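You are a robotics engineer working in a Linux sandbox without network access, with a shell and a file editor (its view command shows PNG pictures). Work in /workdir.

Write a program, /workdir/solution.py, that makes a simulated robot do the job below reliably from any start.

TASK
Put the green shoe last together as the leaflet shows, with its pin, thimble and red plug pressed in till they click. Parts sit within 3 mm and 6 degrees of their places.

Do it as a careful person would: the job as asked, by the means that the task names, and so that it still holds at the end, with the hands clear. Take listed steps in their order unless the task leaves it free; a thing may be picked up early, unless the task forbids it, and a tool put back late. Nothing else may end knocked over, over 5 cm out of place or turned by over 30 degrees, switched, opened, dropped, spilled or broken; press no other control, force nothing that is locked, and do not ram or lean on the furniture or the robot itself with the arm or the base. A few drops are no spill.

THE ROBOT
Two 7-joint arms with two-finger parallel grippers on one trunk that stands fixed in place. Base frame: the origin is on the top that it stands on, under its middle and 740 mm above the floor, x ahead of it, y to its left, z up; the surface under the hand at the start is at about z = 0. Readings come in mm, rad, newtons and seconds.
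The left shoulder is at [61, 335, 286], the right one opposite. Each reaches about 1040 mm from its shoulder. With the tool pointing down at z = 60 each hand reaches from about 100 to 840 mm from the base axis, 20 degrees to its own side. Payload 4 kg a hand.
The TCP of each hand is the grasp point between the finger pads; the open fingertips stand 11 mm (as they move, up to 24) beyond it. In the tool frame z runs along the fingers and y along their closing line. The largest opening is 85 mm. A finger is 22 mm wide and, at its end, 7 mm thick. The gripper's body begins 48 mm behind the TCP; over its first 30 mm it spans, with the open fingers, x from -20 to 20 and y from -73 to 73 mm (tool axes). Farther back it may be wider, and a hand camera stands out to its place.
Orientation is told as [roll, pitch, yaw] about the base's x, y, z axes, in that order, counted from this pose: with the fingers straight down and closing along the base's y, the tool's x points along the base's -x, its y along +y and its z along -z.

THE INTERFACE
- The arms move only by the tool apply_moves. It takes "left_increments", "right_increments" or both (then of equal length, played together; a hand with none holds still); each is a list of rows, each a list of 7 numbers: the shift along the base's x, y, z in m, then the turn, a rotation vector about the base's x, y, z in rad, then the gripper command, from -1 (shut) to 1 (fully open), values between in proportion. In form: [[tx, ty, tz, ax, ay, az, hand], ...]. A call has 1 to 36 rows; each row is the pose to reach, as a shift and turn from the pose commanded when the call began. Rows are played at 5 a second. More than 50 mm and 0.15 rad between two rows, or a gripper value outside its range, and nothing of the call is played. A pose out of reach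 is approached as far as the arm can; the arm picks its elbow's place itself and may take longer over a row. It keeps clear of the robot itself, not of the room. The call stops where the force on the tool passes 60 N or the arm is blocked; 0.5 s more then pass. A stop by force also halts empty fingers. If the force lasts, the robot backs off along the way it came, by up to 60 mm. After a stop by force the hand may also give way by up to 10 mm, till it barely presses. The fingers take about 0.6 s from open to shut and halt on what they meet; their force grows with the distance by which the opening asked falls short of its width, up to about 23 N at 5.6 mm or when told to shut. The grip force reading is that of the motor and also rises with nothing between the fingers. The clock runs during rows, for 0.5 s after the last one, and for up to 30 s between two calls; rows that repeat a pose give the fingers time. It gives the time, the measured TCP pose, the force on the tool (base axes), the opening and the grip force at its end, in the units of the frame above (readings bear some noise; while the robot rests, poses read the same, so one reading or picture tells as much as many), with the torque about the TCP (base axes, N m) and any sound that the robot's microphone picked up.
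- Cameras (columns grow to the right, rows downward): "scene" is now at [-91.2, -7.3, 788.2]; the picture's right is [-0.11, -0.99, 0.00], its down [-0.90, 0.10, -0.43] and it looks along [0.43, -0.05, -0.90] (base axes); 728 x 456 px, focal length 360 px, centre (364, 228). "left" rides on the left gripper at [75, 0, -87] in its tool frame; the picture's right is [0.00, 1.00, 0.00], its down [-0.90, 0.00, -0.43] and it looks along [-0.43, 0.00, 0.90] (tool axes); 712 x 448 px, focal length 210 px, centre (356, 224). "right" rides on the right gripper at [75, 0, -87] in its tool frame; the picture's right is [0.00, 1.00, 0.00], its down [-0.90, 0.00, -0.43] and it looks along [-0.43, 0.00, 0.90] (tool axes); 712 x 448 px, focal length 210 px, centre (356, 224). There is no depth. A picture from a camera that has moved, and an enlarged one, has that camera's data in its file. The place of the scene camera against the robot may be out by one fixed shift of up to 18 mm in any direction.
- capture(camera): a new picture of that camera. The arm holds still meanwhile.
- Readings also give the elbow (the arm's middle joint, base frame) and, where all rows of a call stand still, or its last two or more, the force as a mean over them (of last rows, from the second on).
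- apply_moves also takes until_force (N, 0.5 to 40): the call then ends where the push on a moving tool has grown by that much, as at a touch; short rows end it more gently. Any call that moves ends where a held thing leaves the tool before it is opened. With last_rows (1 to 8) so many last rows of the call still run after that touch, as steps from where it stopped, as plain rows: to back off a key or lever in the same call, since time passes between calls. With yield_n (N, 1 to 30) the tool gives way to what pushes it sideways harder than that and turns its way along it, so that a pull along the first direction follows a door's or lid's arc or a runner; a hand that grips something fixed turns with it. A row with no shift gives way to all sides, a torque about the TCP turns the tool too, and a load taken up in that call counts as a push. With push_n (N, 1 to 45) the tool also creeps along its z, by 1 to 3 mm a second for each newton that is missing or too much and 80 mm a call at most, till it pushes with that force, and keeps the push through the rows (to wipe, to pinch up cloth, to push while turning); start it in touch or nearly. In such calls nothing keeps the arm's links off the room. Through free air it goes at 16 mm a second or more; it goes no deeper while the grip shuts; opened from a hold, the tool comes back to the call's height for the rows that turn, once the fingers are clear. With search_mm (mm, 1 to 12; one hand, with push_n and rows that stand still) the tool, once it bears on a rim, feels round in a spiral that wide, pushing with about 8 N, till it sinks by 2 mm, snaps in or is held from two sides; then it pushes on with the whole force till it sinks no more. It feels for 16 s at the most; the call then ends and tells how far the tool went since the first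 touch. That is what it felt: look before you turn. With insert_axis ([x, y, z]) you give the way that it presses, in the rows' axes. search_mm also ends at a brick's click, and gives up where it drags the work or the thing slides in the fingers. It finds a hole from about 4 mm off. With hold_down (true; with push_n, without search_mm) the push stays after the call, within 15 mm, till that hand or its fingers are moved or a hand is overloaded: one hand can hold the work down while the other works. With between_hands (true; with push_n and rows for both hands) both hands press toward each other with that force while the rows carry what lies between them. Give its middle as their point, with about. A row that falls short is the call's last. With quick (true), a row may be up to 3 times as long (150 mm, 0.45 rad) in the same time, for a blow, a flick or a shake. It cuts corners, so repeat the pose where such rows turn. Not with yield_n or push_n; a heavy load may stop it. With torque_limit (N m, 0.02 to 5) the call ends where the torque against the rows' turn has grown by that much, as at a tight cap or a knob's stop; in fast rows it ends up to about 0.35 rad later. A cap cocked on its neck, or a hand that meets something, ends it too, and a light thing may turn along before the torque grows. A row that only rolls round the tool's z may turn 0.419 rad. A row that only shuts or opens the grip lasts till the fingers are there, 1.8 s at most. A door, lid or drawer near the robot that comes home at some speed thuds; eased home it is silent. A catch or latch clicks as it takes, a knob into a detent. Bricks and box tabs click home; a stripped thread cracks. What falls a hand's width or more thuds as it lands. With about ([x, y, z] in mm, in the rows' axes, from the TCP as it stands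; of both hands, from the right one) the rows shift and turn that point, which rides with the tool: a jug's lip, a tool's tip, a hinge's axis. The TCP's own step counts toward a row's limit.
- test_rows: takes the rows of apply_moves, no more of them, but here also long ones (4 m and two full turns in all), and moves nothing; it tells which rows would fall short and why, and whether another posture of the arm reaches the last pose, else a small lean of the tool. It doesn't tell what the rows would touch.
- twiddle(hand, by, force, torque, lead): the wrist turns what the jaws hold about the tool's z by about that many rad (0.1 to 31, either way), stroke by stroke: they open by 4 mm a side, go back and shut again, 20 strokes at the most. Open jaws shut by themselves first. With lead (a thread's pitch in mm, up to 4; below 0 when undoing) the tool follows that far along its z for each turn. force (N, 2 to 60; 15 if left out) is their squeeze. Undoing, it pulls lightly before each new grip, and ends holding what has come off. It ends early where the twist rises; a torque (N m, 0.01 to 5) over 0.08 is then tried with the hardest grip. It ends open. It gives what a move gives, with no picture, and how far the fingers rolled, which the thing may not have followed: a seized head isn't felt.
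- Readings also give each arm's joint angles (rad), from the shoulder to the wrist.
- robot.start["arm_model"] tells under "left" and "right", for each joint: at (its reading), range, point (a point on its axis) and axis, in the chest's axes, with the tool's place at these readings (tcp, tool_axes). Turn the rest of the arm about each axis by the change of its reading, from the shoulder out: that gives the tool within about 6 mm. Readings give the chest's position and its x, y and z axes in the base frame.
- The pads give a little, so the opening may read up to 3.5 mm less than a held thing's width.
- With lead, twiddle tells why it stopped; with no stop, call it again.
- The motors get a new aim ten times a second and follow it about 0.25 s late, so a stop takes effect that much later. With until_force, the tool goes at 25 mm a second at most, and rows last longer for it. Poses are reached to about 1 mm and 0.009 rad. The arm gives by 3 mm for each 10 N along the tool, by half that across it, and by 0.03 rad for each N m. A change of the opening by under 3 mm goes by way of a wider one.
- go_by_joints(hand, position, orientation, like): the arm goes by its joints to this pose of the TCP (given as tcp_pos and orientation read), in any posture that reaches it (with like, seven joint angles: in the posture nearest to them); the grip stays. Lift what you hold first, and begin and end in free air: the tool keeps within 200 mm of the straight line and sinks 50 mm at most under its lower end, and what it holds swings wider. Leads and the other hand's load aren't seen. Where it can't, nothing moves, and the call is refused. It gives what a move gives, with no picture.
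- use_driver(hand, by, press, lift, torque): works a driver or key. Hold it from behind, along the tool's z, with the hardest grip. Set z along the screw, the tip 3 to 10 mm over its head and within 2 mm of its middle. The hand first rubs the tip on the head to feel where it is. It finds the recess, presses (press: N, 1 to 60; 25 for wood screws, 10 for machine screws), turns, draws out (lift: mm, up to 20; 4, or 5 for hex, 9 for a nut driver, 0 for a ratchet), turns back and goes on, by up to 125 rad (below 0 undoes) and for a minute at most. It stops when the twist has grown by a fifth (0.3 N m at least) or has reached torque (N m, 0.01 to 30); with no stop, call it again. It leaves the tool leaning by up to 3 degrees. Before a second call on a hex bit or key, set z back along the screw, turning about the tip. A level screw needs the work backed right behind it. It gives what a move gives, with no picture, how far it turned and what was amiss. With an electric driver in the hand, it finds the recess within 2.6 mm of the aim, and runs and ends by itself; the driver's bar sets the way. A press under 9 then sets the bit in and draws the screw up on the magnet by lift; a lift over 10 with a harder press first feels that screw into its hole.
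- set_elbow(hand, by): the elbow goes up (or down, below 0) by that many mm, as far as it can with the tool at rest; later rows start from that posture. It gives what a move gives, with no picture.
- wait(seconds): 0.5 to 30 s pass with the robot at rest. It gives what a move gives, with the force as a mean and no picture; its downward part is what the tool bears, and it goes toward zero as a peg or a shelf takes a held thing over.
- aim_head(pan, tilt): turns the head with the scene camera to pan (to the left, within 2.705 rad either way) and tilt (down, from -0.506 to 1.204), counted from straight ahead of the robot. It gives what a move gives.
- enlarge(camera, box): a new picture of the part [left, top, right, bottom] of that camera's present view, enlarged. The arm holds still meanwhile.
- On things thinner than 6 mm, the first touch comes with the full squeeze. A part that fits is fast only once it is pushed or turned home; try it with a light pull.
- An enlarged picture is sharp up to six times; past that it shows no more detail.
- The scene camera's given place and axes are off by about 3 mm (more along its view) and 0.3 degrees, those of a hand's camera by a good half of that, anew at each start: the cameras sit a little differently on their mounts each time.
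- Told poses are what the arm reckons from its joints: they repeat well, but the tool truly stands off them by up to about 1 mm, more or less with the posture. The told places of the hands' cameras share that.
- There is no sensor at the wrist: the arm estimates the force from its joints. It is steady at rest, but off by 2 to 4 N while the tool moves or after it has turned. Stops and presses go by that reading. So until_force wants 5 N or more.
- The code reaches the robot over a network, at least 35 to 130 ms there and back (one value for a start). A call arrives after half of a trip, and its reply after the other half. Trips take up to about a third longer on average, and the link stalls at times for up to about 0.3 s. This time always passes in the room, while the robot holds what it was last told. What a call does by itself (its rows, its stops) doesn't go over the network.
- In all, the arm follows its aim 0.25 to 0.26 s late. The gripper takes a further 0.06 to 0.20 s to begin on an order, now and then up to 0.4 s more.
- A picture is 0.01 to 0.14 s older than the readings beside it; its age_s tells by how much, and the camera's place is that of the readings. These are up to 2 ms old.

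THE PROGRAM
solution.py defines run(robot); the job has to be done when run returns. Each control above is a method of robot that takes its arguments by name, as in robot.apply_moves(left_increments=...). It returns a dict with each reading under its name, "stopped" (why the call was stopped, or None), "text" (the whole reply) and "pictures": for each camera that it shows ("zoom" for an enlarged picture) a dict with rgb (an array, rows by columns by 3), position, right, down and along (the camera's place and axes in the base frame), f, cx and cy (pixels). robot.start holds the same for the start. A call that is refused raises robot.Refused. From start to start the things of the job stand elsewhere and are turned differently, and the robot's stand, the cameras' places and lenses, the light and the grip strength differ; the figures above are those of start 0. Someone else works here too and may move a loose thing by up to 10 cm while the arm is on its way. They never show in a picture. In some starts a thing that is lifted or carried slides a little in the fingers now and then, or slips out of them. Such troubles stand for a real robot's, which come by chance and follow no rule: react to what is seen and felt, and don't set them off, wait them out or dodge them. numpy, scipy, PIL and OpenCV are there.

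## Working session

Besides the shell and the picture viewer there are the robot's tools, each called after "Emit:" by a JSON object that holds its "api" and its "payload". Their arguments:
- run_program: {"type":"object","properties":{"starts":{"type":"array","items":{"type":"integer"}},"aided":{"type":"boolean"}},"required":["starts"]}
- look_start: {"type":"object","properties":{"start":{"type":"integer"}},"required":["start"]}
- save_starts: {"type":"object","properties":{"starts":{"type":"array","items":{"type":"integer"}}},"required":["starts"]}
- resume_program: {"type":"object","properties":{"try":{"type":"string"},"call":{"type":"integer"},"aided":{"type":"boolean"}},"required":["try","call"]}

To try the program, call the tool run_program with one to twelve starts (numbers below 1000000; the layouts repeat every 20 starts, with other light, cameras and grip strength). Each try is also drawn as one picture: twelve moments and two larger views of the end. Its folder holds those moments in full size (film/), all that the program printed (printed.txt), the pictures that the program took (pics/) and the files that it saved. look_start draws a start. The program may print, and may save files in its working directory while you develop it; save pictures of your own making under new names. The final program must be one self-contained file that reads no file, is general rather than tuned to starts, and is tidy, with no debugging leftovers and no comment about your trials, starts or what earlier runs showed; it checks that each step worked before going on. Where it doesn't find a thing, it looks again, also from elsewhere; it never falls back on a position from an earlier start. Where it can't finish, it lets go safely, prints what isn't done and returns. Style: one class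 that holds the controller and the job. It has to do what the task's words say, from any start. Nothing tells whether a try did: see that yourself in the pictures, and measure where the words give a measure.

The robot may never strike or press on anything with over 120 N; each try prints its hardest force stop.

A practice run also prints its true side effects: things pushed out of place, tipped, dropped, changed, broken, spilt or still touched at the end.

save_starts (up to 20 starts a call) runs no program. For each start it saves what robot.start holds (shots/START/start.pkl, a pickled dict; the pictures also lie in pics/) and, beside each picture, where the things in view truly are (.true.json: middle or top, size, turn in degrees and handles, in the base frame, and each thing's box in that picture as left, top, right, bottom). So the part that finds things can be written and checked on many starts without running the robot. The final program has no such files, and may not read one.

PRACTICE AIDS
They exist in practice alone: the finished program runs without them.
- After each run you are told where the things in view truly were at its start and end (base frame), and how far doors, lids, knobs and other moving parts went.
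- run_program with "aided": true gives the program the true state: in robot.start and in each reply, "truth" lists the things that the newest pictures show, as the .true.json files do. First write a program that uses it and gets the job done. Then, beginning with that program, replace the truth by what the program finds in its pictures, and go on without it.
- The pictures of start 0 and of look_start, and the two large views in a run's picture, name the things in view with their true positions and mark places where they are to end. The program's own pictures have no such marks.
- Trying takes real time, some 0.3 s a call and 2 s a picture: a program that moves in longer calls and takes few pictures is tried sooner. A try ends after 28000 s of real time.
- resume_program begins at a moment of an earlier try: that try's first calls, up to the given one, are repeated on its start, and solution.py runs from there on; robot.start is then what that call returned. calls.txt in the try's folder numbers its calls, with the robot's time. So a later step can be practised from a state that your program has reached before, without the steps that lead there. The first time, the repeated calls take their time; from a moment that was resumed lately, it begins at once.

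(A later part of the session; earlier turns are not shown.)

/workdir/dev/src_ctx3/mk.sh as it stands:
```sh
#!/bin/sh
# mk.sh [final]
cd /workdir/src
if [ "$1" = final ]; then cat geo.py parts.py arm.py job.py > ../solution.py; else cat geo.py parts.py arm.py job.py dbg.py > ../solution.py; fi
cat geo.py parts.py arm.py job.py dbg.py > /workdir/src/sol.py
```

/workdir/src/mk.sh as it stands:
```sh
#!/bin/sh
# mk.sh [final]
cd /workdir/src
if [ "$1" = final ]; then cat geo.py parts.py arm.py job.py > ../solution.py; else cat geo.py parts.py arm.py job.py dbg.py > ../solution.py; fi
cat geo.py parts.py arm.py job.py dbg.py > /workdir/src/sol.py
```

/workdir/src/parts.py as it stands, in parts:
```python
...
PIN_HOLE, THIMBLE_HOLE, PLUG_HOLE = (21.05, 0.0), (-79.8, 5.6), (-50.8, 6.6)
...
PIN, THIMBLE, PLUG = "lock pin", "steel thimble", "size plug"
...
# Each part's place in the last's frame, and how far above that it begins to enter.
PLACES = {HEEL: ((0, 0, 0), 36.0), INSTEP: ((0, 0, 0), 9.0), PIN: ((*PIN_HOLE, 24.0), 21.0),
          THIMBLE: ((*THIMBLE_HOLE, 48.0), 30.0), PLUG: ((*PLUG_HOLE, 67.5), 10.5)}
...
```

```bash
cd /workdir/src; sed -n 346,700p job.py; cat dbg.py; cat sh.py
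```

```text
    def trace(self, *a):
        pass

    # ------------------------------------------------------------ planning

    def shape(self, name):
        return STAGES[(HEEL in self.done) + (INSTEP in self.done)] if name == FORE else SHAPES[name]

    def cloud(self, name):
        points = self.shape(name).cloud
        if name == FORE:
            points = np.vstack([points, *(SHAPES[n].cloud + PLACES[n][0] for n in FITTINGS if n in self.done)])
        return carry(self.poses[name], points)

    def room(self, *without):
        """All that the hands have to keep off, as a tree of points."""
        clouds = [ROBOT.cloud] + [self.cloud(name) for name in self.poses if name not in without]
        if LEAFLET in self.poses:
            clouds.append(carry(self.poses[LEAFLET], BEHIND_LEAFLET.cloud))
        if BIN in self.poses:
            clouds.append(WALLS.cloud + self.poses[BIN][:3, 3])
        return tree(np.vstack(clouds))

    def plan_grasp(self, name, goals):
        """The best hand and hold for a part, if possible one from which it can go straight to one of the goals."""
        holds, costs, kinds = grasps(name)
        tools, room, opening = self.poses[name] @ holds, self.room(name), opening_for(name)
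        fits = ((abs(tools[:, 2, 1]) < 0.13) & (lowest(tools, hand_balls(WIDTHS[name])) > 0.4)
                & (gap(tree(SHAPES[name].cloud), holds, hand_balls(opening)) > 1.5))
        choices = []
        for hand in SIDES:
            cost = np.where(fits, costs, np.inf)
            cost[fits] += effort(hand, tools[fits], opening, room)
            for kind in np.unique(kinds[np.isfinite(cost)]):
                k = np.where(kinds == kind, cost, np.inf).argmin()
                choices.append((cost[k], hand, holds[k]))
        best = (np.inf, None, None)
        for cost, hand, hold in sorted(choices, key=lambda choice: choice[0]):
            if cost < best[0]:
                onward = self.plan_goal(hand, name, inverse(hold), goals)[0]
                best = min(best, (cost + min(onward, 15), hand, hold), key=lambda choice: choice[0])
        if best[1] is None:
            raise RuntimeError(f"neither hand can get at the {name}")
        return best[1:]

    def plan_goal(self, hand, name, held, goals):
        """The cost and the pose of the best of the goals for a part that lies thus in the hand."""
        tools, balls = goals.poses @ inverse(held), hand_balls(WIDTHS[name] + 8)
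        costs = goals.costs + np.where(lowest(tools, balls) > 0.4, 0, np.inf)
        if goals.in_last:
            costs += np.where(gap(tree(self.cloud(FORE)), tools, balls, 3) > 1.2, 2 * np.maximum(0, -tools[:, 2, 0]), np.inf)
            if name in BLOCKS:
                camera_at_toe = tools[:, :3, 0] @ self.poses[FORE][:3, 0] > 0
                costs += np.where(camera_at_toe, 0, np.inf if name == HEEL else 1.0)
        good = np.isfinite(costs)
        costs[good] += effort(hand, tools[good], opening_for(name), self.room(name, FORE if goals.in_last else name))
        return costs.min(), goals.poses[costs.argmin()]

    def places(self, name):
        """The poses in which the fingers may leave a part in the last, and what each costs."""
        point, entry = PLACES[name]
        ways = [(0, 0)]
        if name in FITTINGS:
            highest = entry - {PIN: 10, THIMBLE: 8, PLUG: 3}[name]
            ways = list(product(np.arange(1, highest + 0.1, 1 if name == PLUG else 2), turns(24)))
        return SimpleNamespace(poses=np.array([self.poses[FORE] @ frame(point + UP * z, yaw) for z, yaw in ways]),
                               costs=np.array([z / entry for z, _ in ways]), in_last=True)

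    def spots(self, name):
        """Free places on the table where a part is easy to take again, and what each costs."""
        shape, room = SHAPES[name], self.room(name)
        points = np.array(list(product(range(140, 480, 30), range(-270, 271, 30), [0])), float)
        free = np.minimum(room.query(points + 20 * UP)[0] - shape.radius, 70)
        tools = np.array([tool_pose(point + 40 * UP, np.pi) for point in points])
        efforts = np.minimum([effort(hand, tools, WIDEST, room) for hand in SIDES], 8)
        costs = np.where(free > 10, (70 - free) / 15, 30) + efforts.mean(0) + efforts.min(0)
        ways = [(pose, 0) for pose in rests(name, shape, False)[:1]]
        ways += [(pose, 4) for pose in rests(name, shape, True)[:1]]
        goals = [(frame(points[k], yaw) @ pose, costs[k] + price)
                 for k, yaw, (pose, price) in product(np.argsort(costs)[:10], turns(24), ways)]
        poses, costs = (np.array(column) for column in zip(*goals))
        return SimpleNamespace(poses=poses, costs=costs - costs.min(), in_last=False)

    def stands(self, poses):
        """The best of these poses for the forepart, and how awkward each makes the rest of the job."""
        free = np.minimum(gap(self.room(FORE), poses, as_balls(SHAPES[FORE].few), 60),
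                          gap(self.room(FORE, HEEL), poses, as_balls(SHAPES[HEEL].few), 60))
        costs = np.where(free > 12, (60 - free) / 15, 30) + length(poses[:, :2, 3] - self.poses[FORE][:2, 3]) / 600
        for count, name in zip((800, 300, 150, 100), (HEEL, INSTEP, PIN, THIMBLE)):
            order = np.argsort(costs)[:count]
            poses, costs = poses[order], costs[order]
            if name in BLOCKS:
                holds, prices, _ = grasps(name)
                holds = [holds[np.where(holds[:, 0, 0] > 0, prices, np.inf).argmin()]]
            else:
                holds = presses(name)[::3 if name == THIMBLE else 1]
            room = self.room(*BLOCKS[:2 if name == HEEL else 3])
            efforts = [np.min([effort(hand, poses @ hold, opening_for(name), room) for hold in holds], 0) for hand in SIDES]
            costs = costs + np.minimum(np.min(efforts, 0), 20) + np.minimum(efforts, 6).mean(0) / 2
        return SimpleNamespace(poses=poses, costs=costs, in_last=False)

    def station(self, name):
        """The hand and the tool's pose with which to press a part home."""
        tools, room = self.poses[FORE] @ presses(name), self.room(FORE)
        choices = []
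        for hand in SIDES:
            costs = effort(hand, tools, 30, room) + length(self.tool(hand)[:3, 3] - tools[0, :3, 3]) / 100
            costs += [0.3 * length(rotvec(tool @ inverse(self.tool(hand)))) for tool in tools]
            choices.append((costs.min(), hand, presses(name)[costs.argmin()]))
        cost, hand, press = min(choices, key=lambda choice: choice[0])
        if not np.isfinite(cost):
            raise RuntimeError(f"neither hand can get over the place of the {name}")
        return hand, press

    # ------------------------------------------------------------ handling the parts

    def pick_up(self, name, goals):
        """Take a part from the table; give the hand that holds it."""
        hand, hold = self.plan_grasp(name, goals)
        self.make_way_for(hand)
        opening = opening_for(name)

        def hover(level):
            tool = self.poses[name] @ hold
            return raised(tool, level - lowest(tool[None], hand_balls(WIDTHS[name]))[0] + 60 * max(0, -tool[2, 0]))

        self.openings[hand] = opening
        self.travel(hand, hover(105))
        self.confirm(hand, name, 10)
        way = np.array([raised(self.poses[name] @ hold, height) for height in (0, 20, 45, 75)])
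        for other in [other for other in self.poses if other != name]:
            if gap(tree(self.cloud(other)), way, hand_balls(opening)).min() < 12:
                self.measure(hand, other, 8)
        if gap(self.room(name), way, hand_balls(opening)).min() < 1.5:
            raise RuntimeError(f"there is no room for the fingers at the {name}")
        top = self.cloud(name)[:, 2].max()
        self.go(hand, hover(top + 15))
        self.confirm(hand, name)
        self.go(hand, hover(top + 4))
        self.go(hand, self.poses[name] @ hold, 6, until_force=10)
        self.grip(hand, 0, touching=True)
        held = inverse(self.tool(hand)) @ self.poses.pop(name)
        held[1, 3] -= (held @ hold)[1, 3]
        self.load = SimpleNamespace(name=name, hand=hand, held=held, first=held)
        self.check_load(hand)
        if not np.isfinite(self.measure_load(hand, standing=True)):
            self.release(hand)
            raise RuntimeError(f"the {name} was not gripped well")
        self.go(hand, raised(self.aims[hand], 25), 6)
        return hand

    def holding(self, pose):
        """The tool's pose that brings the load to this pose."""
        return pose @ inverse(self.load.held)

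    def release(self, hand):
        """Let go of the load and draw the fingers off it; give its pose."""
        name, pose, self.load = self.load.name, self.tool(hand) @ self.load.held, None
        self.grip(hand, WIDTHS[name] + (22 if name in BLOCKS else 9), touching=True)
        self.rise(hand, carry(pose, SHAPES[name].corners)[:, 2].max() + 15)
        return pose

    def set_down(self, hand, goals):
        name = self.load.name
        cost, pose = self.plan_goal(hand, name, self.load.held, goals)
        if not np.isfinite(cost):
            raise RuntimeError(f"there is no place in reach for the {name}")
        self.travel(hand, self.holding(raised(pose, 30)))
        self.measure_load(hand)
        if self.move(hand, self.holding(raised(pose, 5)), 5, until_force=10):
            self.move(hand, self.holding(raised(pose, -0.7)), 2, touching=True, until_force=12)
        self.poses[name] = resting(SHAPES[name], self.release(hand))

    def insert(self, hand, name, goal):
        """Bring the load over its place in the last and slide it in as far as the goal."""
        point, entry = PLACES[name]
        goal = shifted(inverse(self.poses[FORE]) @ goal, (-0.7 * (name == HEEL), 0, 0))
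        left = goal[2, 3] - point[2]

        def at(height, aside=(0, 0)):
            tool = self.holding(self.poses[FORE] @ raised(goal, height - left))
            return shifted(tool, rot(yaw_of(tool[:3, :3] @ DOWN) * UP) @ (*aside, 0))

        def look():
            slid = self.measure_load(hand)
            if not np.isfinite(slid):
                raise RuntimeError(f"the {name} cannot be made out in the fingers")
            return slid

        above = 50 if name in (*BLOCKS, PIN) else entry + 8
        lookout = at(above + 12, (20 * (name in FITTINGS), 0))
        self.travel(hand, raised(lookout, 70 * max(0, -lookout[2, 0])))
        look()
        self.confirm(hand, FORE, 8)
        self.measure(hand, FORE, 2, MOUTHS[name])
        if name == INSTEP:
            for height in (above, entry + 4):
                self.go(hand, shifted(at(height), 3 * self.poses[FORE][:3, 0]), 6, until_force=10)
        else:
            self.go(hand, at(above))
        for aside in ASIDES:
            self.go(hand, at(entry + 3, aside), 5)
            if look() > 0.3:
                self.go(hand, at(entry + 3, aside), 5)
            for height in (max(left, entry - 5), left - 1.5 * (name in BLOCKS)):
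                free = self.move(hand, at(height, aside), 2.5, touching=True, until_force=18)
                slid = look()
                lag = (self.tool(hand) @ self.load.held)[2, 3] - point[2] - max(height, 0)
                self.trace("slide", hand, name, aside, free, slid, lag)
                if not free or lag > 2.5:
                    break
            else:
                self.release(hand)
                return
        raise RuntimeError(f"the {name} does not go in")

    def seat(self, name):
        """See whether a part is in its place and press it home if need be; tell whether it is there."""
        hand, press = self.station(name)
        self.make_way_for(hand)
        entry, home = PLACES[name][1], self.clicked
        for _ in range(3):
            self.openings[hand] = 60
            self.travel(hand, raised(self.poses[FORE] @ press @ frame((25, 0, 0)), entry + 25))
            height = self.inspect(hand, name)
            if height is None:
                return False
            if (home and height < 3) or (name in BLOCKS and height < 2):
                return True
            tool = self.poses[FORE] @ press
            self.openings[hand] = 0
            self.go(hand, raised(tool, height + 20), 4)
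            self.go(hand, raised(tool, height + 3), 8)
            for depth in (5, 9, 13):
                self.move(hand, raised(tool, -depth), 1.5, touching=True)
                home = self.clicked if name in FITTINGS and depth < 13 else (self.tool(hand) - tool)[2, 3] < 1.5
                self.trace("press", hand, name, depth, self.tool(hand)[2, 3] - tool[2, 3])
                if home:
                    break
            self.move(hand, raised(tool, entry + 25), 8)
        raise RuntimeError(f"the {name} does not go home")

    def make_room(self):
        """Move the forepart if the last cannot well be built where it lies."""
        here = self.stands(self.poses[FORE][None]).costs[0]
        if here > GOOD_STAND:
            grid = product(range(140, 480, 30), range(-150, 151, 30), turns(12))
            goals = self.stands(np.array([frame((x, y, 0), yaw) for x, y, yaw in grid]))
            self.trace("stand", "left", here, goals.costs.min())
            if here > goals.costs.min() + 2:
                goals.costs -= goals.costs.min()
                self.set_down(self.pick_up(FORE, goals), goals)
                self.survey([FORE])

    def bring(self, name):
        """Take a part to its place in the last, or else to where it can be taken better; tell which."""
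        self.survey([FORE, name])
        if FORE not in self.poses or name not in self.poses:
            raise RuntimeError(f"the {name if FORE in self.poses else FORE} cannot be found")
        if name == HEEL:
            self.make_room()
        goals = self.places(name)
        hand = self.pick_up(name, goals)
        cost, goal = self.plan_goal(hand, name, self.load.held, goals)
        if not np.isfinite(cost):
            self.set_down(hand, self.spots(name))
            return False
        self.clicked = False
        self.insert(hand, name, goal)
        return True

    def clear_hands(self):
        """Put down what is held and lift the hands off the work."""
        if self.load:
            self.rise(self.load.hand, 95)
            self.set_down(self.load.hand, self.spots(self.load.name))
        for hand in SIDES:
            if self.openings[hand] == 0:
                self.grip(hand, self.width(hand) + 10, touching=True)
            self.rise(hand, 125)

    def install(self, name):
        """Get one part home, trying anew after mishaps; tell whether it is done."""
        for _ in range(9):
            try:
                self.clear_hands()
                if FORE not in self.poses:
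                    self.survey([FORE])
                lost = name not in self.poses and FORE in self.poses
                if (lost and self.seat(name)) or (self.bring(name) and self.seat(name)):
                    self.done.append(name)
                    return True
            except RuntimeError as trouble:
                print(f"Trying again: {trouble}.")
        return False

    def prepare(self):
        """Clear the view, get to know the cameras and find everything."""
        self.call("aim_head", pan=0.0, tilt=1.12)
        self.park(*SIDES)
        table = np.array(list(product(range(60, 300, 10), range(-250, 250, 10), [0])))
        for camera in self.lenses:
            self.lenses[camera] = self.call("capture", camera=camera)["pictures"][camera]
            view = make_view(self.lenses[camera])
            self.greys[camera] = np.median(view.tints[indices(view, project(view, table))], 0)
        for hand in SIDES:
            self.calibrate_hand_camera(hand)
        self.survey()
        self.calibrate_scene_camera()
        if len(self.poses) < len(self.loose_things()):
            self.survey(self.loose_things())

    def finish(self):
        """Leave nothing in the hands, and the hands clear of the work."""
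        try:
            self.clear_hands()
        except RuntimeError:
            if self.load:
                hand = self.load.hand
                self.move(hand, raised(self.aims[hand], -lowest(self.aims[hand][None], self.balls(hand))[0]), 5, until_force=8)
                self.release(hand)
        self.park(*SIDES)

    def run(self):
        steps = [HEEL, INSTEP, *FITTINGS]
        try:
            self.prepare()
            all(self.install(name) for name in steps)
            self.finish()
        except RuntimeError as trouble:
            print(f"Stopped: {trouble}.")
        left = [name for name in steps if name not in self.done]
        print("Not in place: " + ", ".join(left) + "." if left else "The shoe last is put together.")


def run(robot):
    LastAssembler(robot).run()


import pickle, time, traceback
np.set_printoptions(suppress=True, linewidth=200)
OFF = {FORE: (-50.1, -5.8, 0), HEEL: (55, -3, 0), INSTEP: (-6.1, -3.4, -36)}
def true_pose(t):
    n = t['name']; p = [*t['centre'][:2], t['foot_top_z'][0]]; y = np.radians(t['yaw'])
    if n == LEAFLET: return frame(p, y + np.pi / 2) @ frame((-96.5, 0, 0))
    if n in (BIN, HOLDER): return frame(p, y + np.pi / 2)
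    return frame(p, y) @ frame(OFF.get(n, (0, 0, 0)))
def show(T): return f"{T[:3,3].round(1)} r{np.degrees(rotvec(T)).round(1)}"
def pack(v): return dict(jpg=cv2.imencode('.jpg', v.rgb, [1, 95])[1], position=v.eye.copy(), right=v.pose[:3, 0], down=v.pose[:3, 1], along=v.pose[:3, 2], f=v.f, cx=v.centre[0], cy=v.centre[1])
LINES = []
_print = print
def note(*a): LINES.append(' '.join(str(x) for x in a))
def print(*a): note('!!', *a); _print(*a)
class Dbg(LastAssembler):
    def __init__(s, robot):
        s.log = []; s.truth = {t['name']: t for t in robot.start.get('truth') or []}; s.n = 0
        super().__init__(robot)
    def call(s, control, **k):
        r = super().call(control, **k); s.n += 1
        for t in r.get('truth') or []: s.truth[t['name']] = t
        extra = [l[:200] for l in r['text'].split('\n') if not l.startswith(('left_', 'right_', 'time', 'chest', 'head', 'left joints', 'right joints'))]
        if (extra or r.get('stopped')) and control not in ('enlarge', 'capture', 'set_elbow'): note('   >>', s.n, control, extra, 'STOPPED:', r.get('stopped'), 'w', s.width('left'), s.width('right'))
        return r
    def overview(s, camera):
        v = super().overview(camera); s.log.append(dict(tag='over ' + camera, pic=pack(v), grey=s.greys[camera], poses=dict(s.poses), done=list(s.done), truth=dict(s.truth))); return v
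    def trace(s, what, hand, *a):
        if what in ('measure', 'load', 'find', 'inspect'):
            name, v, T0, T, share = a; m = s.shape(name).middle
            note(f'  [{s.n}/{len(s.log)}] {what} {hand[0]} {name[:9]} {share:.2f} moved', (carry(T, m) - carry(T0, m)).round(1), np.degrees(rotvec(T @ inverse(T0))).round(1), 'at', T[:3, 3].round(1))
            s.log.append(dict(tag=what + ' ' + name[-6:], name=name, stage=1 + len(s.done), pic=pack(v), T=T, T0=T0, hand=hand, grey=s.greys[hand], tool=s.tool(hand) if hand in SIDES else None, w=s.width(hand) if hand in SIDES else None, poses=dict(s.poses)))
        else: note(f'  [{s.n}] {what}', hand, [round(float(x), 2) if isinstance(x, float) else x for x in a], 'F', s.now[hand + '_force'])
    def plan_grasp(s, name, goals):
        t = time.process_time(); hand, hold = super().plan_grasp(name, goals); T = s.poses[name] @ hold
        note(f'[{s.n}] t={s.now["time"]} GRASP', name, hand, T[:3, 3].round(), 'tilt', np.degrees(np.arcsin(T[2, 0])).round(), 'twist', posture(hand, T[None])[1].round(2), 'cpu', round(time.process_time() - t, 1)); return hand, hold
    def prepare(s):
        super().prepare()
        note('scene error', s.camera_errors['scene'].round(1))
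        for n in s.loose_things():
            if n not in s.poses: note('MISSING', n)
            elif n in s.truth: note('  err', n, (carry(s.poses[n], SHAPES[n].middle) - carry(true_pose(s.truth[n]), SHAPES[n].middle)).round(1))
        if ONLY_SURVEY: raise RuntimeError('survey only')
def run(robot):
    s = Dbg(robot); t = time.process_time()
    try: s.run(); print('DONE', len(s.done), 't', s.now['time'], 'calls', s.n, 'cpu', round(time.process_time() - t))
    except Exception: print(traceback.format_exc())
    finally: pickle.dump(s.log, open('log.pkl', 'wb')); open('trace.txt', 'w').write('\n'.join(LINES))
ONLY_SURVEY = False
import sys; sys.path.insert(0,'/workdir/src')
from sol import *
def unpack(p):
    d=dict(p); d['rgb']=cv2.imdecode(p['jpg'],1); return make_view(d)
def overlay(v,S,T,screens=(),col=(255,0,255),img=None):
    img=v.rgb.copy() if img is None else img
    p,_=contour(S,T,v.eye,S.radius/45,screens)
    for u in project(v,p): cv2.circle(img,tuple(int(x) for x in (u-.5)*8),10,col,-1,cv2.LINE_AA,3)
    return img
def sheet(imgs,cols=4,w=440,out='/tmp/s.png'):
    H,W=imgs[0].shape[:2]; h=int(w*H/W); S=np.zeros(((len(imgs)+cols-1)//cols*h,cols*w,3),np.uint8)
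    for k,i in enumerate(imgs): S[k//cols*h:k//cols*h+h,k%cols*w:k%cols*w+w]=cv2.resize(i,(w,h),interpolation=cv2.INTER_AREA)
    cv2.imwrite(out,S[...,::-1])
def lab(i,t): i=np.ascontiguousarray(i).copy(); cv2.putText(i,str(t),(5,25),0,0.8,(255,255,0),2); return i
def load(run):
    import glob; return pickle.load(open(glob.glob("/workdir/runs/"+(str(run) if "_" in str(run) else f"{int(run):03d}_*")+"/log.pkl")[0],'rb'))
def shp(l): return STAGES[min(2,max(0,l['stage']-1))] if l['name']==FORE else SHAPES[l['name']]
if __name__=='__main__':
    L=load(sys.argv[1]); a=sys.argv[2]
    idx=eval(a) if a[0] in '[r' else [k for k,l in enumerate(L) if l['tag'].startswith(a)]
    ims=[]
    for k in idx:
        l=L[k]; v=unpack(l['pic'])
        ims.append(lab(overlay(v,shp(l),l['T']) if 'T0' in l and len(sys.argv)<6 else v.rgb,f"{k} {l['tag']}"))
    sheet(ims,int(sys.argv[3]) if len(sys.argv)>3 else 4,int(sys.argv[4]) if len(sys.argv)>4 else 440)
```

```bash
cd /workdir/src; python3 - <<'E'
import re
p=open('parts.py').read()
p=p.replace("PIN: ((*PIN_HOLE, 24.0), 21.0)","PIN: ((*PIN_HOLE, 24.0), 24.0)")
open('parts.py','w').write(p)
j=open('job.py').read()
j=j.replace("highest = entry - {PIN: 10, THIMBLE: 8, PLUG: 3}[name]","highest = {PIN: 11, THIMBLE: 22, PLUG: 7.5}[name]")
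j=j.replace('''        """Get one part home, trying anew after mishaps; tell whether it is done."""
''','''        """Get one part home, trying anew after mishaps; tell whether it is done."""
        self.clicked = False
''')
open('job.py','w').write(j)
E
./mk.sh; python3 -c "import sol"
```

```text
(no output)
```

Emit:
{"api": "run_program", "payload": {"starts": [41,42,43,44,65,46], "aided": true}}

```text
start 41: the program ran to its end; ended at 284 s after 248 calls; force stops 0; side effects: none; picture: runs/013_start41/film.png
truly, at the start (base frame, mm): last forepart middle [265.0, -20.0, 23.0], turned 54.0 degrees; last heel part middle [446.0, 115.0, 39.0], turned 89.0 degrees; instep block middle [308.0, 247.0, 21.0], turned -56.0 degrees; lock pin middle [429.0, -39.0, 17.0], turned 148.0 degrees; steel thimble middle [263.0, -303.0, 16.0], turned 26.0 degrees; size plug middle [419.0, -348.0, 7.0], turned -76.0 degrees; leaflet middle [603.0, 5.0, 133.0], turned -90.0 degrees; fittings holder middle [376.0, -220.0, 8.0], turned -90.0 degrees; parts bin middle [601.0, -425.0, 63.0], turned -94.0 degrees
truly, at the end (base frame, mm): last forepart middle [265.0, -20.0, 23.0], turned 54.0 degrees; last heel part middle [206.0, -108.0, 39.0], turned 54.0 degrees; instep block middle [242.0, -58.0, 57.0], turned 55.0 degrees; lock pin middle [253.0, -47.0, 41.0], turned 145.0 degrees; steel thimble middle [189.0, -126.0, 64.0], turned 67.0 degrees; size plug middle [205.0, -102.0, 74.0], turned -93.0 degrees; fittings holder middle [376.0, -220.0, 8.0], turned -90.0 degrees; parts bin middle [601.0, -425.0, 63.0], turned -94.0 degrees
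Trying again: the last heel part is not where it was seen.
The shoe last is put together.
DONE 5 t 283.5 calls 248 cpu 36

start 42: the program ran to its end; ended at 369 s after 295 calls; force stops 0; side effects: none; picture: runs/013_start42/film.png
truly, at the start (base frame, mm): last forepart middle [177.0, -189.0, 23.0], turned 143.0 degrees; last heel part middle [180.0, -3.0, 39.0], turned 61.0 degrees; instep block middle [403.0, 193.0, 21.0], turned 112.0 degrees; lock pin middle [337.0, -200.0, 17.0], turned 35.0 degrees; steel thimble middle [310.0, -160.0, 16.0], turned 50.0 degrees; size plug middle [424.0, -311.0, 7.0], turned -179.0 degrees; parts bin middle [551.0, -575.0, 63.0], turned -94.0 degrees; leaflet middle [562.0, -129.0, 133.0], turned -87.0 degrees; fittings holder middle [326.0, -370.0, 8.0], turned -90.0 degrees
truly, at the end (base frame, mm): last forepart middle [335.0, -50.0, 23.0], turned -30.0 degrees; last heel part middle [242.0, 1.0, 39.0], turned -31.0 degrees; instep block middle [295.0, -30.0, 57.0], turned -31.0 degrees; lock pin middle [307.0, -40.0, 41.0], turned 75.0 degrees; steel thimble middle [223.0, 16.0, 64.0], turned 50.0 degrees; size plug middle [248.0, 2.0, 74.0], turned 161.0 degrees; fittings holder middle [326.0, -370.0, 8.0], turned -90.0 degrees; parts bin middle [551.0, -575.0, 63.0], turned -94.0 degrees; leaflet middle [562.0, -129.0, 133.0], turned -87.0 degrees
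Trying again: the instep block is not where it was seen.
The shoe last is put together.
DONE 5 t 369.4 calls 295 cpu 54

start 43: the program ran to its end; ended at 358 s after 297 calls; force stops 0; side effects: none; picture: runs/013_start43/film.png
truly, at the start (base frame, mm): last forepart middle [233.0, -223.0, 23.0], turned -93.0 degrees; last heel part middle [263.0, 22.0, 39.0], turned -17.0 degrees; instep block middle [218.0, 252.0, 21.0], turned 157.0 degrees; lock pin middle [486.0, -267.0, 17.0], turned -1.0 degrees; steel thimble middle [379.0, -48.0, 16.0], turned -129.0 degrees; leaflet middle [551.0, 2.0, 133.0], turned -90.0 degrees; fittings holder middle [326.0, -370.0, 8.0], turned -90.0 degrees; parts bin middle [551.0, -575.0, 63.0], turned -94.0 degrees
truly, at the end (base frame, mm): last forepart middle [291.0, -161.0, 23.0], turned -61.0 degrees; last heel part middle [236.0, -70.0, 39.0], turned -61.0 degrees; instep block middle [266.0, -125.0, 57.0], turned -60.0 degrees; lock pin middle [271.0, -139.0, 41.0], turned 34.0 degrees; steel thimble middle [226.0, -47.0, 64.0], turned -114.0 degrees; size plug middle [241.0, -72.0, 74.0], turned -87.0 degrees; fittings holder middle [326.0, -370.0, 8.0], turned -90.0 degrees; parts bin middle [551.0, -575.0, 63.0], turned -94.0 degrees
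The shoe last is put together.
DONE 5 t 358.1 calls 297 cpu 50

start 44: the program ran to its end; ended at 408 s after 326 calls; force stops 0; side effects: none; picture: runs/013_start44/film.png
truly, at the start (base frame, mm): last forepart middle [210.0, -59.0, 23.0], turned -175.0 degrees; last heel part middle [71.0, 118.0, 39.0], turned 82.0 degrees; instep block middle [188.0, 139.0, 21.0], turned -57.0 degrees; lock pin middle [254.0, -164.0, 17.0], turned -35.0 degrees; steel thimble middle [5.0, -91.0, 16.0], turned -39.0 degrees; size plug middle [88.0, -142.0, 7.0], turned 38.0 degrees; leaflet middle [412.0, -1.0, 133.0], turned -88.0 degrees; parts bin middle [401.0, -475.0, 63.0], turned -94.0 degrees; fittings holder middle [176.0, -270.0, 8.0], turned -90.0 degrees
truly, at the end (base frame, mm): last forepart middle [178.0, -109.0, 23.0], turned -89.0 degrees; last heel part middle [172.0, -2.0, 39.0], turned -89.0 degrees; instep block middle [173.0, -64.0, 57.0], turned -89.0 degrees; lock pin middle [171.0, -80.0, 41.0], turned -73.0 degrees; steel thimble middle [175.0, 23.0, 64.0], turned 27.0 degrees; size plug middle [176.0, -6.0, 74.0], turned 122.0 degrees; parts bin middle [401.0, -475.0, 63.0], turned -94.0 degrees; fittings holder middle [176.0, -270.0, 8.0], turned -90.0 degrees
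Trying again: the right hand was stopped on its way.
The shoe last is put together.
DONE 5 t 408.1 calls 326 cpu 59

start 65: the program ran to its end; ended at 352 s after 293 calls; force stops 0; side effects: none; picture: runs/013_start65/film.png
truly, at the start (base frame, mm): last forepart middle [249.0, -122.0, 23.0], turned 115.0 degrees; last heel part middle [188.0, 64.0, 39.0], turned -31.0 degrees; instep block middle [356.0, 228.0, 21.0], turned 78.0 degrees; steel thimble middle [178.0, -267.0, 16.0], turned 48.0 degrees; size plug middle [349.0, -104.0, 7.0], turned -58.0 degrees; leaflet middle [487.0, -50.0, 133.0], turned -87.0 degrees; fittings holder middle [276.0, -320.0, 8.0], turned -90.0 degrees; parts bin middle [501.0, -525.0, 63.0], turned -94.0 degrees
truly, at the end (base frame, mm): last forepart middle [161.0, -91.0, 23.0], turned -150.0 degrees; last heel part middle [251.0, -35.0, 39.0], turned -150.0 degrees; instep block middle [197.0, -66.0, 57.0], turned -150.0 degrees; lock pin middle [183.0, -71.0, 41.0], turned -177.0 degrees; steel thimble middle [274.0, -25.0, 64.0], turned 127.0 degrees; size plug middle [250.0, -40.0, 74.0], turned -42.0 degrees; fittings holder middle [276.0, -320.0, 8.0], turned -90.0 degrees; parts bin middle [501.0, -525.0, 63.0], turned -94.0 degrees
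The shoe last is put together.
DONE 5 t 351.7 calls 293 cpu 56

start 46: the program ran to its end; ended at 641 s after 522 calls; force stops 0; side effects: none; picture: runs/013_start46/film.png
truly, at the start (base frame, mm): last forepart middle [325.0, -201.0, 23.0], turned -6.0 degrees; last heel part middle [207.0, 87.0, 39.0], turned -177.0 degrees; instep block middle [234.0, 203.0, 21.0], turned 84.0 degrees; steel thimble middle [236.0, 8.0, 16.0], turned -7.0 degrees; size plug middle [293.0, -14.0, 7.0], turned -135.0 degrees; leaflet middle [523.0, -80.0, 133.0], turned -90.0 degrees; fittings holder middle [276.0, -320.0, 8.0], turned -90.0 degrees; parts bin middle [501.0, -525.0, 63.0], turned -94.0 degrees
truly, at the end (base frame, mm): last forepart middle [276.0, -111.0, 23.0], turned -29.0 degrees; last heel part middle [120.0, -118.0, 25.0], turned -30.0 degrees; instep block middle [234.0, 203.0, 21.0], turned 84.0 degrees; lock pin middle [125.0, -182.0, 17.0], turned -46.0 degrees; steel thimble middle [236.0, 8.0, 16.0], turned -7.0 degrees; size plug middle [293.0, -14.0, 7.0], turned -135.0 degrees; fittings holder middle [276.0, -320.0, 8.0], turned -90.0 degrees; parts bin middle [501.0, -525.0, 63.0], turned -94.0 degrees; leaflet middle [523.0, -80.0, 133.0], turned -90.0 degrees
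Trying again: the last heel part is not between the fingers.
Trying again: the last heel part cannot be found.
Trying again: the last heel part cannot be found.
Trying again: the last heel part cannot be found.
Trying again: the last heel part cannot be found.
Trying again: the last heel part cannot be found.
Trying again: the last heel part cannot be found.
Trying again: the last heel part cannot be found.
Trying again: the last heel part cannot be found.
Not in place: last heel part, instep block, lock pin, steel thimble, size plug.
DONE 0 t 640.9 calls 522 cpu 145
```

```bash
cd /workdir/runs; head -c 6000 013_start46/trace.txt; echo; grep -n ">>" 013_start44/trace.txt | cut -c1-300
```

```text
  [13] calibrate left [np.float32(0.99962056), 1.39, 2.19, 1.22] F [0.5, -2.5, -1.1]
  [16] calibrate right [np.float32(1.0), 1.38, 1.34, -3.04] F [-1.5, 5.2, 4.7]
  [22/1] find s leaflet 0.75 moved [ 1.4 -1.6  0. ] [-0.   0.   0.1] at [436.3 -91.4   0. ]
  [23/2] find s leaflet 0.26 moved [ 3. -1.  0.] [-0.   0.   0.2] at [ 437.2 -302.1    0. ]
  [24/3] find s parts bin 0.62 moved [-1.1  0.1  0. ] [-0.   0.   0.2] at [ 508.  -544.6    0. ]
  [25/4] find s last fore 0.77 moved [-0.3 -1.   0. ] [-0. -0. -1.] at [ 274.9 -209.5    0. ]
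  [26/5] find s last heel 0.87 moved [ 0.1 -0.1  0. ] [0. 0. 0.] at [150.7  85.8   0. ]
  [27/6] find s instep bl 0.85 moved [ 0.1 -0.1  0. ] [ 0.  -0.   0.4] at [235.2 197.6 -36. ]
  [28/7] find s fittings  0.79 moved [-0.6  0.   0. ] [-0. -0. -0.] at [ 273.9 -329.9    0. ]
  [29/8] find s fittings  0.39 moved [-0.1 -0.6 -0. ] [ 0.  -0.  -0.5] at [ 127.3 -537.6    0. ]
  [30/9] find s lock pin 0.85 moved [ 0.6 -0.3  0. ] [ 0.  -0.  -0.9] at [ 120.9 -188.7    0. ]
  [31/10] find s steel thi 0.91 moved [-0.1 -0.   0. ] [-0.   0.  -0.1] at [235.6   5.5   0. ]
  [32/11] find s size plug 0.85 moved [ 1.2 -0.2  0. ] [ 0.  -0.   2.7] at [293.5 -17.4   0. ]
  [36] pair left ['fittings holder', np.float32(0.43488568), -34.81, 12.0] F [1.1, -2.3, -1.1]
  [36] pair left ['instep block', np.float32(0.8322034), -0.13, -0.31] F [1.1, -2.3, -1.1]
  [36] pair left ['size plug', np.float32(1.0), -1.89, 3.86] F [1.1, -2.3, -1.1]
  [36] pair left ['last forepart', np.float32(0.81302065), -2.92, 7.3] F [1.1, -2.3, -1.1]
  [36] pair left ['lock pin', np.float32(0.96757674), 2.41, 8.79] F [1.1, -2.3, -1.1]
  [36] pair left ['last heel part', np.float32(0.92397165), 0.37, 1.38] F [1.1, -2.3, -1.1]
  [40] pair right ['fittings holder', np.float32(0.7102357), 5.67, 11.26] F [-1.2, 5.4, 4.2]
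  [40] pair right ['instep block', np.float32(0.9529914), 2.53, 2.65] F [-1.2, 5.4, 4.2]
  [40] pair right ['size plug', np.float32(1.0), 2.25, 6.21] F [-1.2, 5.4, 4.2]
  [40] pair right ['last forepart', np.float32(0.95824635), 2.81, 10.92] F [-1.2, 5.4, 4.2]
  [40] pair right ['lock pin', 0.0, 8.5, 10.0] F [-1.2, 5.4, 4.2]
  [40] pair right ['last heel part', np.float32(0.97227037), 3.57, 3.32] F [-1.2, 5.4, 4.2]
scene error [  8.    4.9 -14.8]
  err leaflet [ 4.2 -4.5  0. ]
  err parts bin [ 2.9 -3.6  0. ]
  err last forepart [0.4 0.2 0. ]
  err last heel part [0.9 1.7 0. ]
  err instep block [0.2 2.  0. ]
  err fittings holder [-1.   1.2  0. ]
  err lock pin [-0.2  1.8  0. ]
  err steel thimble [1.4 2.2 0. ]
  err size plug [1.2 1.8 0. ]
  [44] stand left [13.01, 6.61] F [1.1, -2.3, -1.1]
[44] t=28.2 GRASP last forepart right [ 327. -200.   21.] tilt -15.0 twist [-0.28] cpu 0.2
  [47/15] measure r last fore 0.93 moved [2.2 1.  0. ] [ 0.  -0.   0.8] at [ 277.1 -200.3    0. ]
  [49/16] measure r last fore 0.91 moved [-0.3 -0.2  0. ] [ 0. -0.  0.] at [ 276.8 -200.5    0. ]
  [53/17] load r last fore 0.93 moved [-0.1  0.3  0. ] [-0.  -0.2 -0.3] at [ 276.7 -200.2   -0.2]
  [56/18] load r last fore 0.89 moved [-0.  -0.1 -0.3] [ 0.2  0.  -0. ] at [230.5 -90.2  30.4]
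[66] t=83.2 GRASP last heel part left [219.  87.  64.] tilt 0.0 twist [-2.13] cpu 0.2
  [69/20] measure l last heel 0.89 moved [-0.1 -0.4 -0. ] [ 0.  -0.  -0.2] at [152.8  88.7   0. ]
  [71/21] measure l last heel 0.90 moved [-0.  -0.2  0. ] [ 0. -0.  0.] at [152.8  88.5   0. ]
  [75/22] load l last heel 0.95 moved [-0.1  1.  -0. ] [ 0.1 -0.   0.3] at [152.6  89.1  -0. ]
   >> 80 apply_moves ['stopped in row 12 (left hand): the held thing left the tool; the commanded pose is now the measured one'] STOPPED: stopped in row 12 (left hand): the held thing left the tool; the commanded pose is now the measured one w 0.0 85.2
!! Trying again: the last heel part is not between the fingers.
  [85/23] measure l last fore 0.98 moved [ 0.3 -1.3 -0. ] [-0.   0.   0.8] at [230.1 -91.7   0.1]
  [86/24] inspect l last heel 0.18 moved [-0.  -0.1 27.6] [-0.3  0.2 -1.2] at [229.3 -93.   27.7]
  [133/33] find l last heel 0.25 moved [ 0.5 -0.2  0. ] [-0.   0.   0.3] at [ 231.3 -113.5    0. ]
!! Trying again: the last heel part cannot be found.
  [142/35] measure r last fore 0.95 moved [0.8 1.7 0. ] [ 0.  -0.   0.4] at [230.8 -90.4   0.1]
  [143/36] inspect r last heel 0.24 moved [ 0.1  0.  -0.8] [0.1 0.2 0.2] at [230.8 -90.1  -1. ]
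!! Trying again: the last heel part cannot be found.
  [196/46] measure r last fore 0.95 moved [ 0.  -0.3  0. ] [ 0. -0.  0.] at [230.8 -90.7   0.1]
  [197/47] inspect r last heel 0.22 moved [ 0.1  0.  -0.6] [0.1 0.1 0.1] at [230.8 -90.5  -0.7]
!! Trying again: the last heel part cannot be found.
  [251/57] measure r last fore 0.96 moved [0.1 0.5 0. ] [ 0. -0.  0.] at [230.8 -90.2   0.1]
  [252/58] inspect r last heel 0.20 moved [ 0.1 -0.  -1.3] [0.2 0.2 0.1] at [230.9 -90.   -1.5]
  [297/67] find l last heel 0.31 moved [-0.6  0.5  0. ] [ 0.   0.  -0.5] at [321.4 -31.3   0. ]
!! Trying again: the last heel part cannot be found.
  [306/69] measure r last fore 0.96 moved [ 0.  -0.3  0. ] [ 0. -0. -0.] at [230.9 -90.4   0.1]
  [307/70] inspect r last heel 0.21 moved [ 0.1  0.  -0.6] [0.  0.1 0.1] at [230.9 -90.3  -0.6]
!! Trying again: the last heel part cannot be found.
  [360/80] measure r last fore 0.96 moved [-0.1  0.1  0. ] [ 0. -0. -0.] at [230.8 -90.3   0.1]
  [361/81] inspect r last heel 0.16 moved [0.1 0.1 0.5] [0.1 0.1 0.8] at [231.2 -89.5   0.5]
  [406/90] find l last heel 0.35 moved [-0.1 -0.2  0. ] [ 0.  -0.  -0.2] at [ 228.1 -103.6    0. ]
!! Trying again: the last heel part cannot be found.
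  [415/92] measure r last fore 0.96 moved [0.2 0.1 0. ] [ 0. -0.  0.] at [231.  -90.2   0.1]
  [416/93] inspect r last heel 0.22 moved [ 0.1  0.  -0.7] [0.1 0.1 0.2] at [231.1 -90.   -0.8]
  [461/102] find l last heel 0.23 moved [ 0.2 -0.   0. ] [-0.   0.   0.1] at [ 232.  -113.5    0. ]
!! Trying again: the last heel part cannot be found.
  [470/104] measure r last fore 0.96 moved [-0.3 -0.2  0. ] [ 0. -0. -0.] at [230.8 -90.4   0.
48:   >> 85 apply_moves ['right hand out of reach, approached as far as the arm can: row 12 (row 12: joint 3, 7 at its end (1 is at the shoulder); short by 4.0 mm and 0.052 rad)'] STOPPED: None w 85.2 55.2
104:   >> 229 apply_moves ['heard: snap'] STOPPED: None w 0.0 84.8
125:   >> 274 apply_moves ['heard: snap'] STOPPED: None w 0.0 84.8
146:   >> 318 apply_moves ['heard: snap'] STOPPED: None w 0.0 84.8
```

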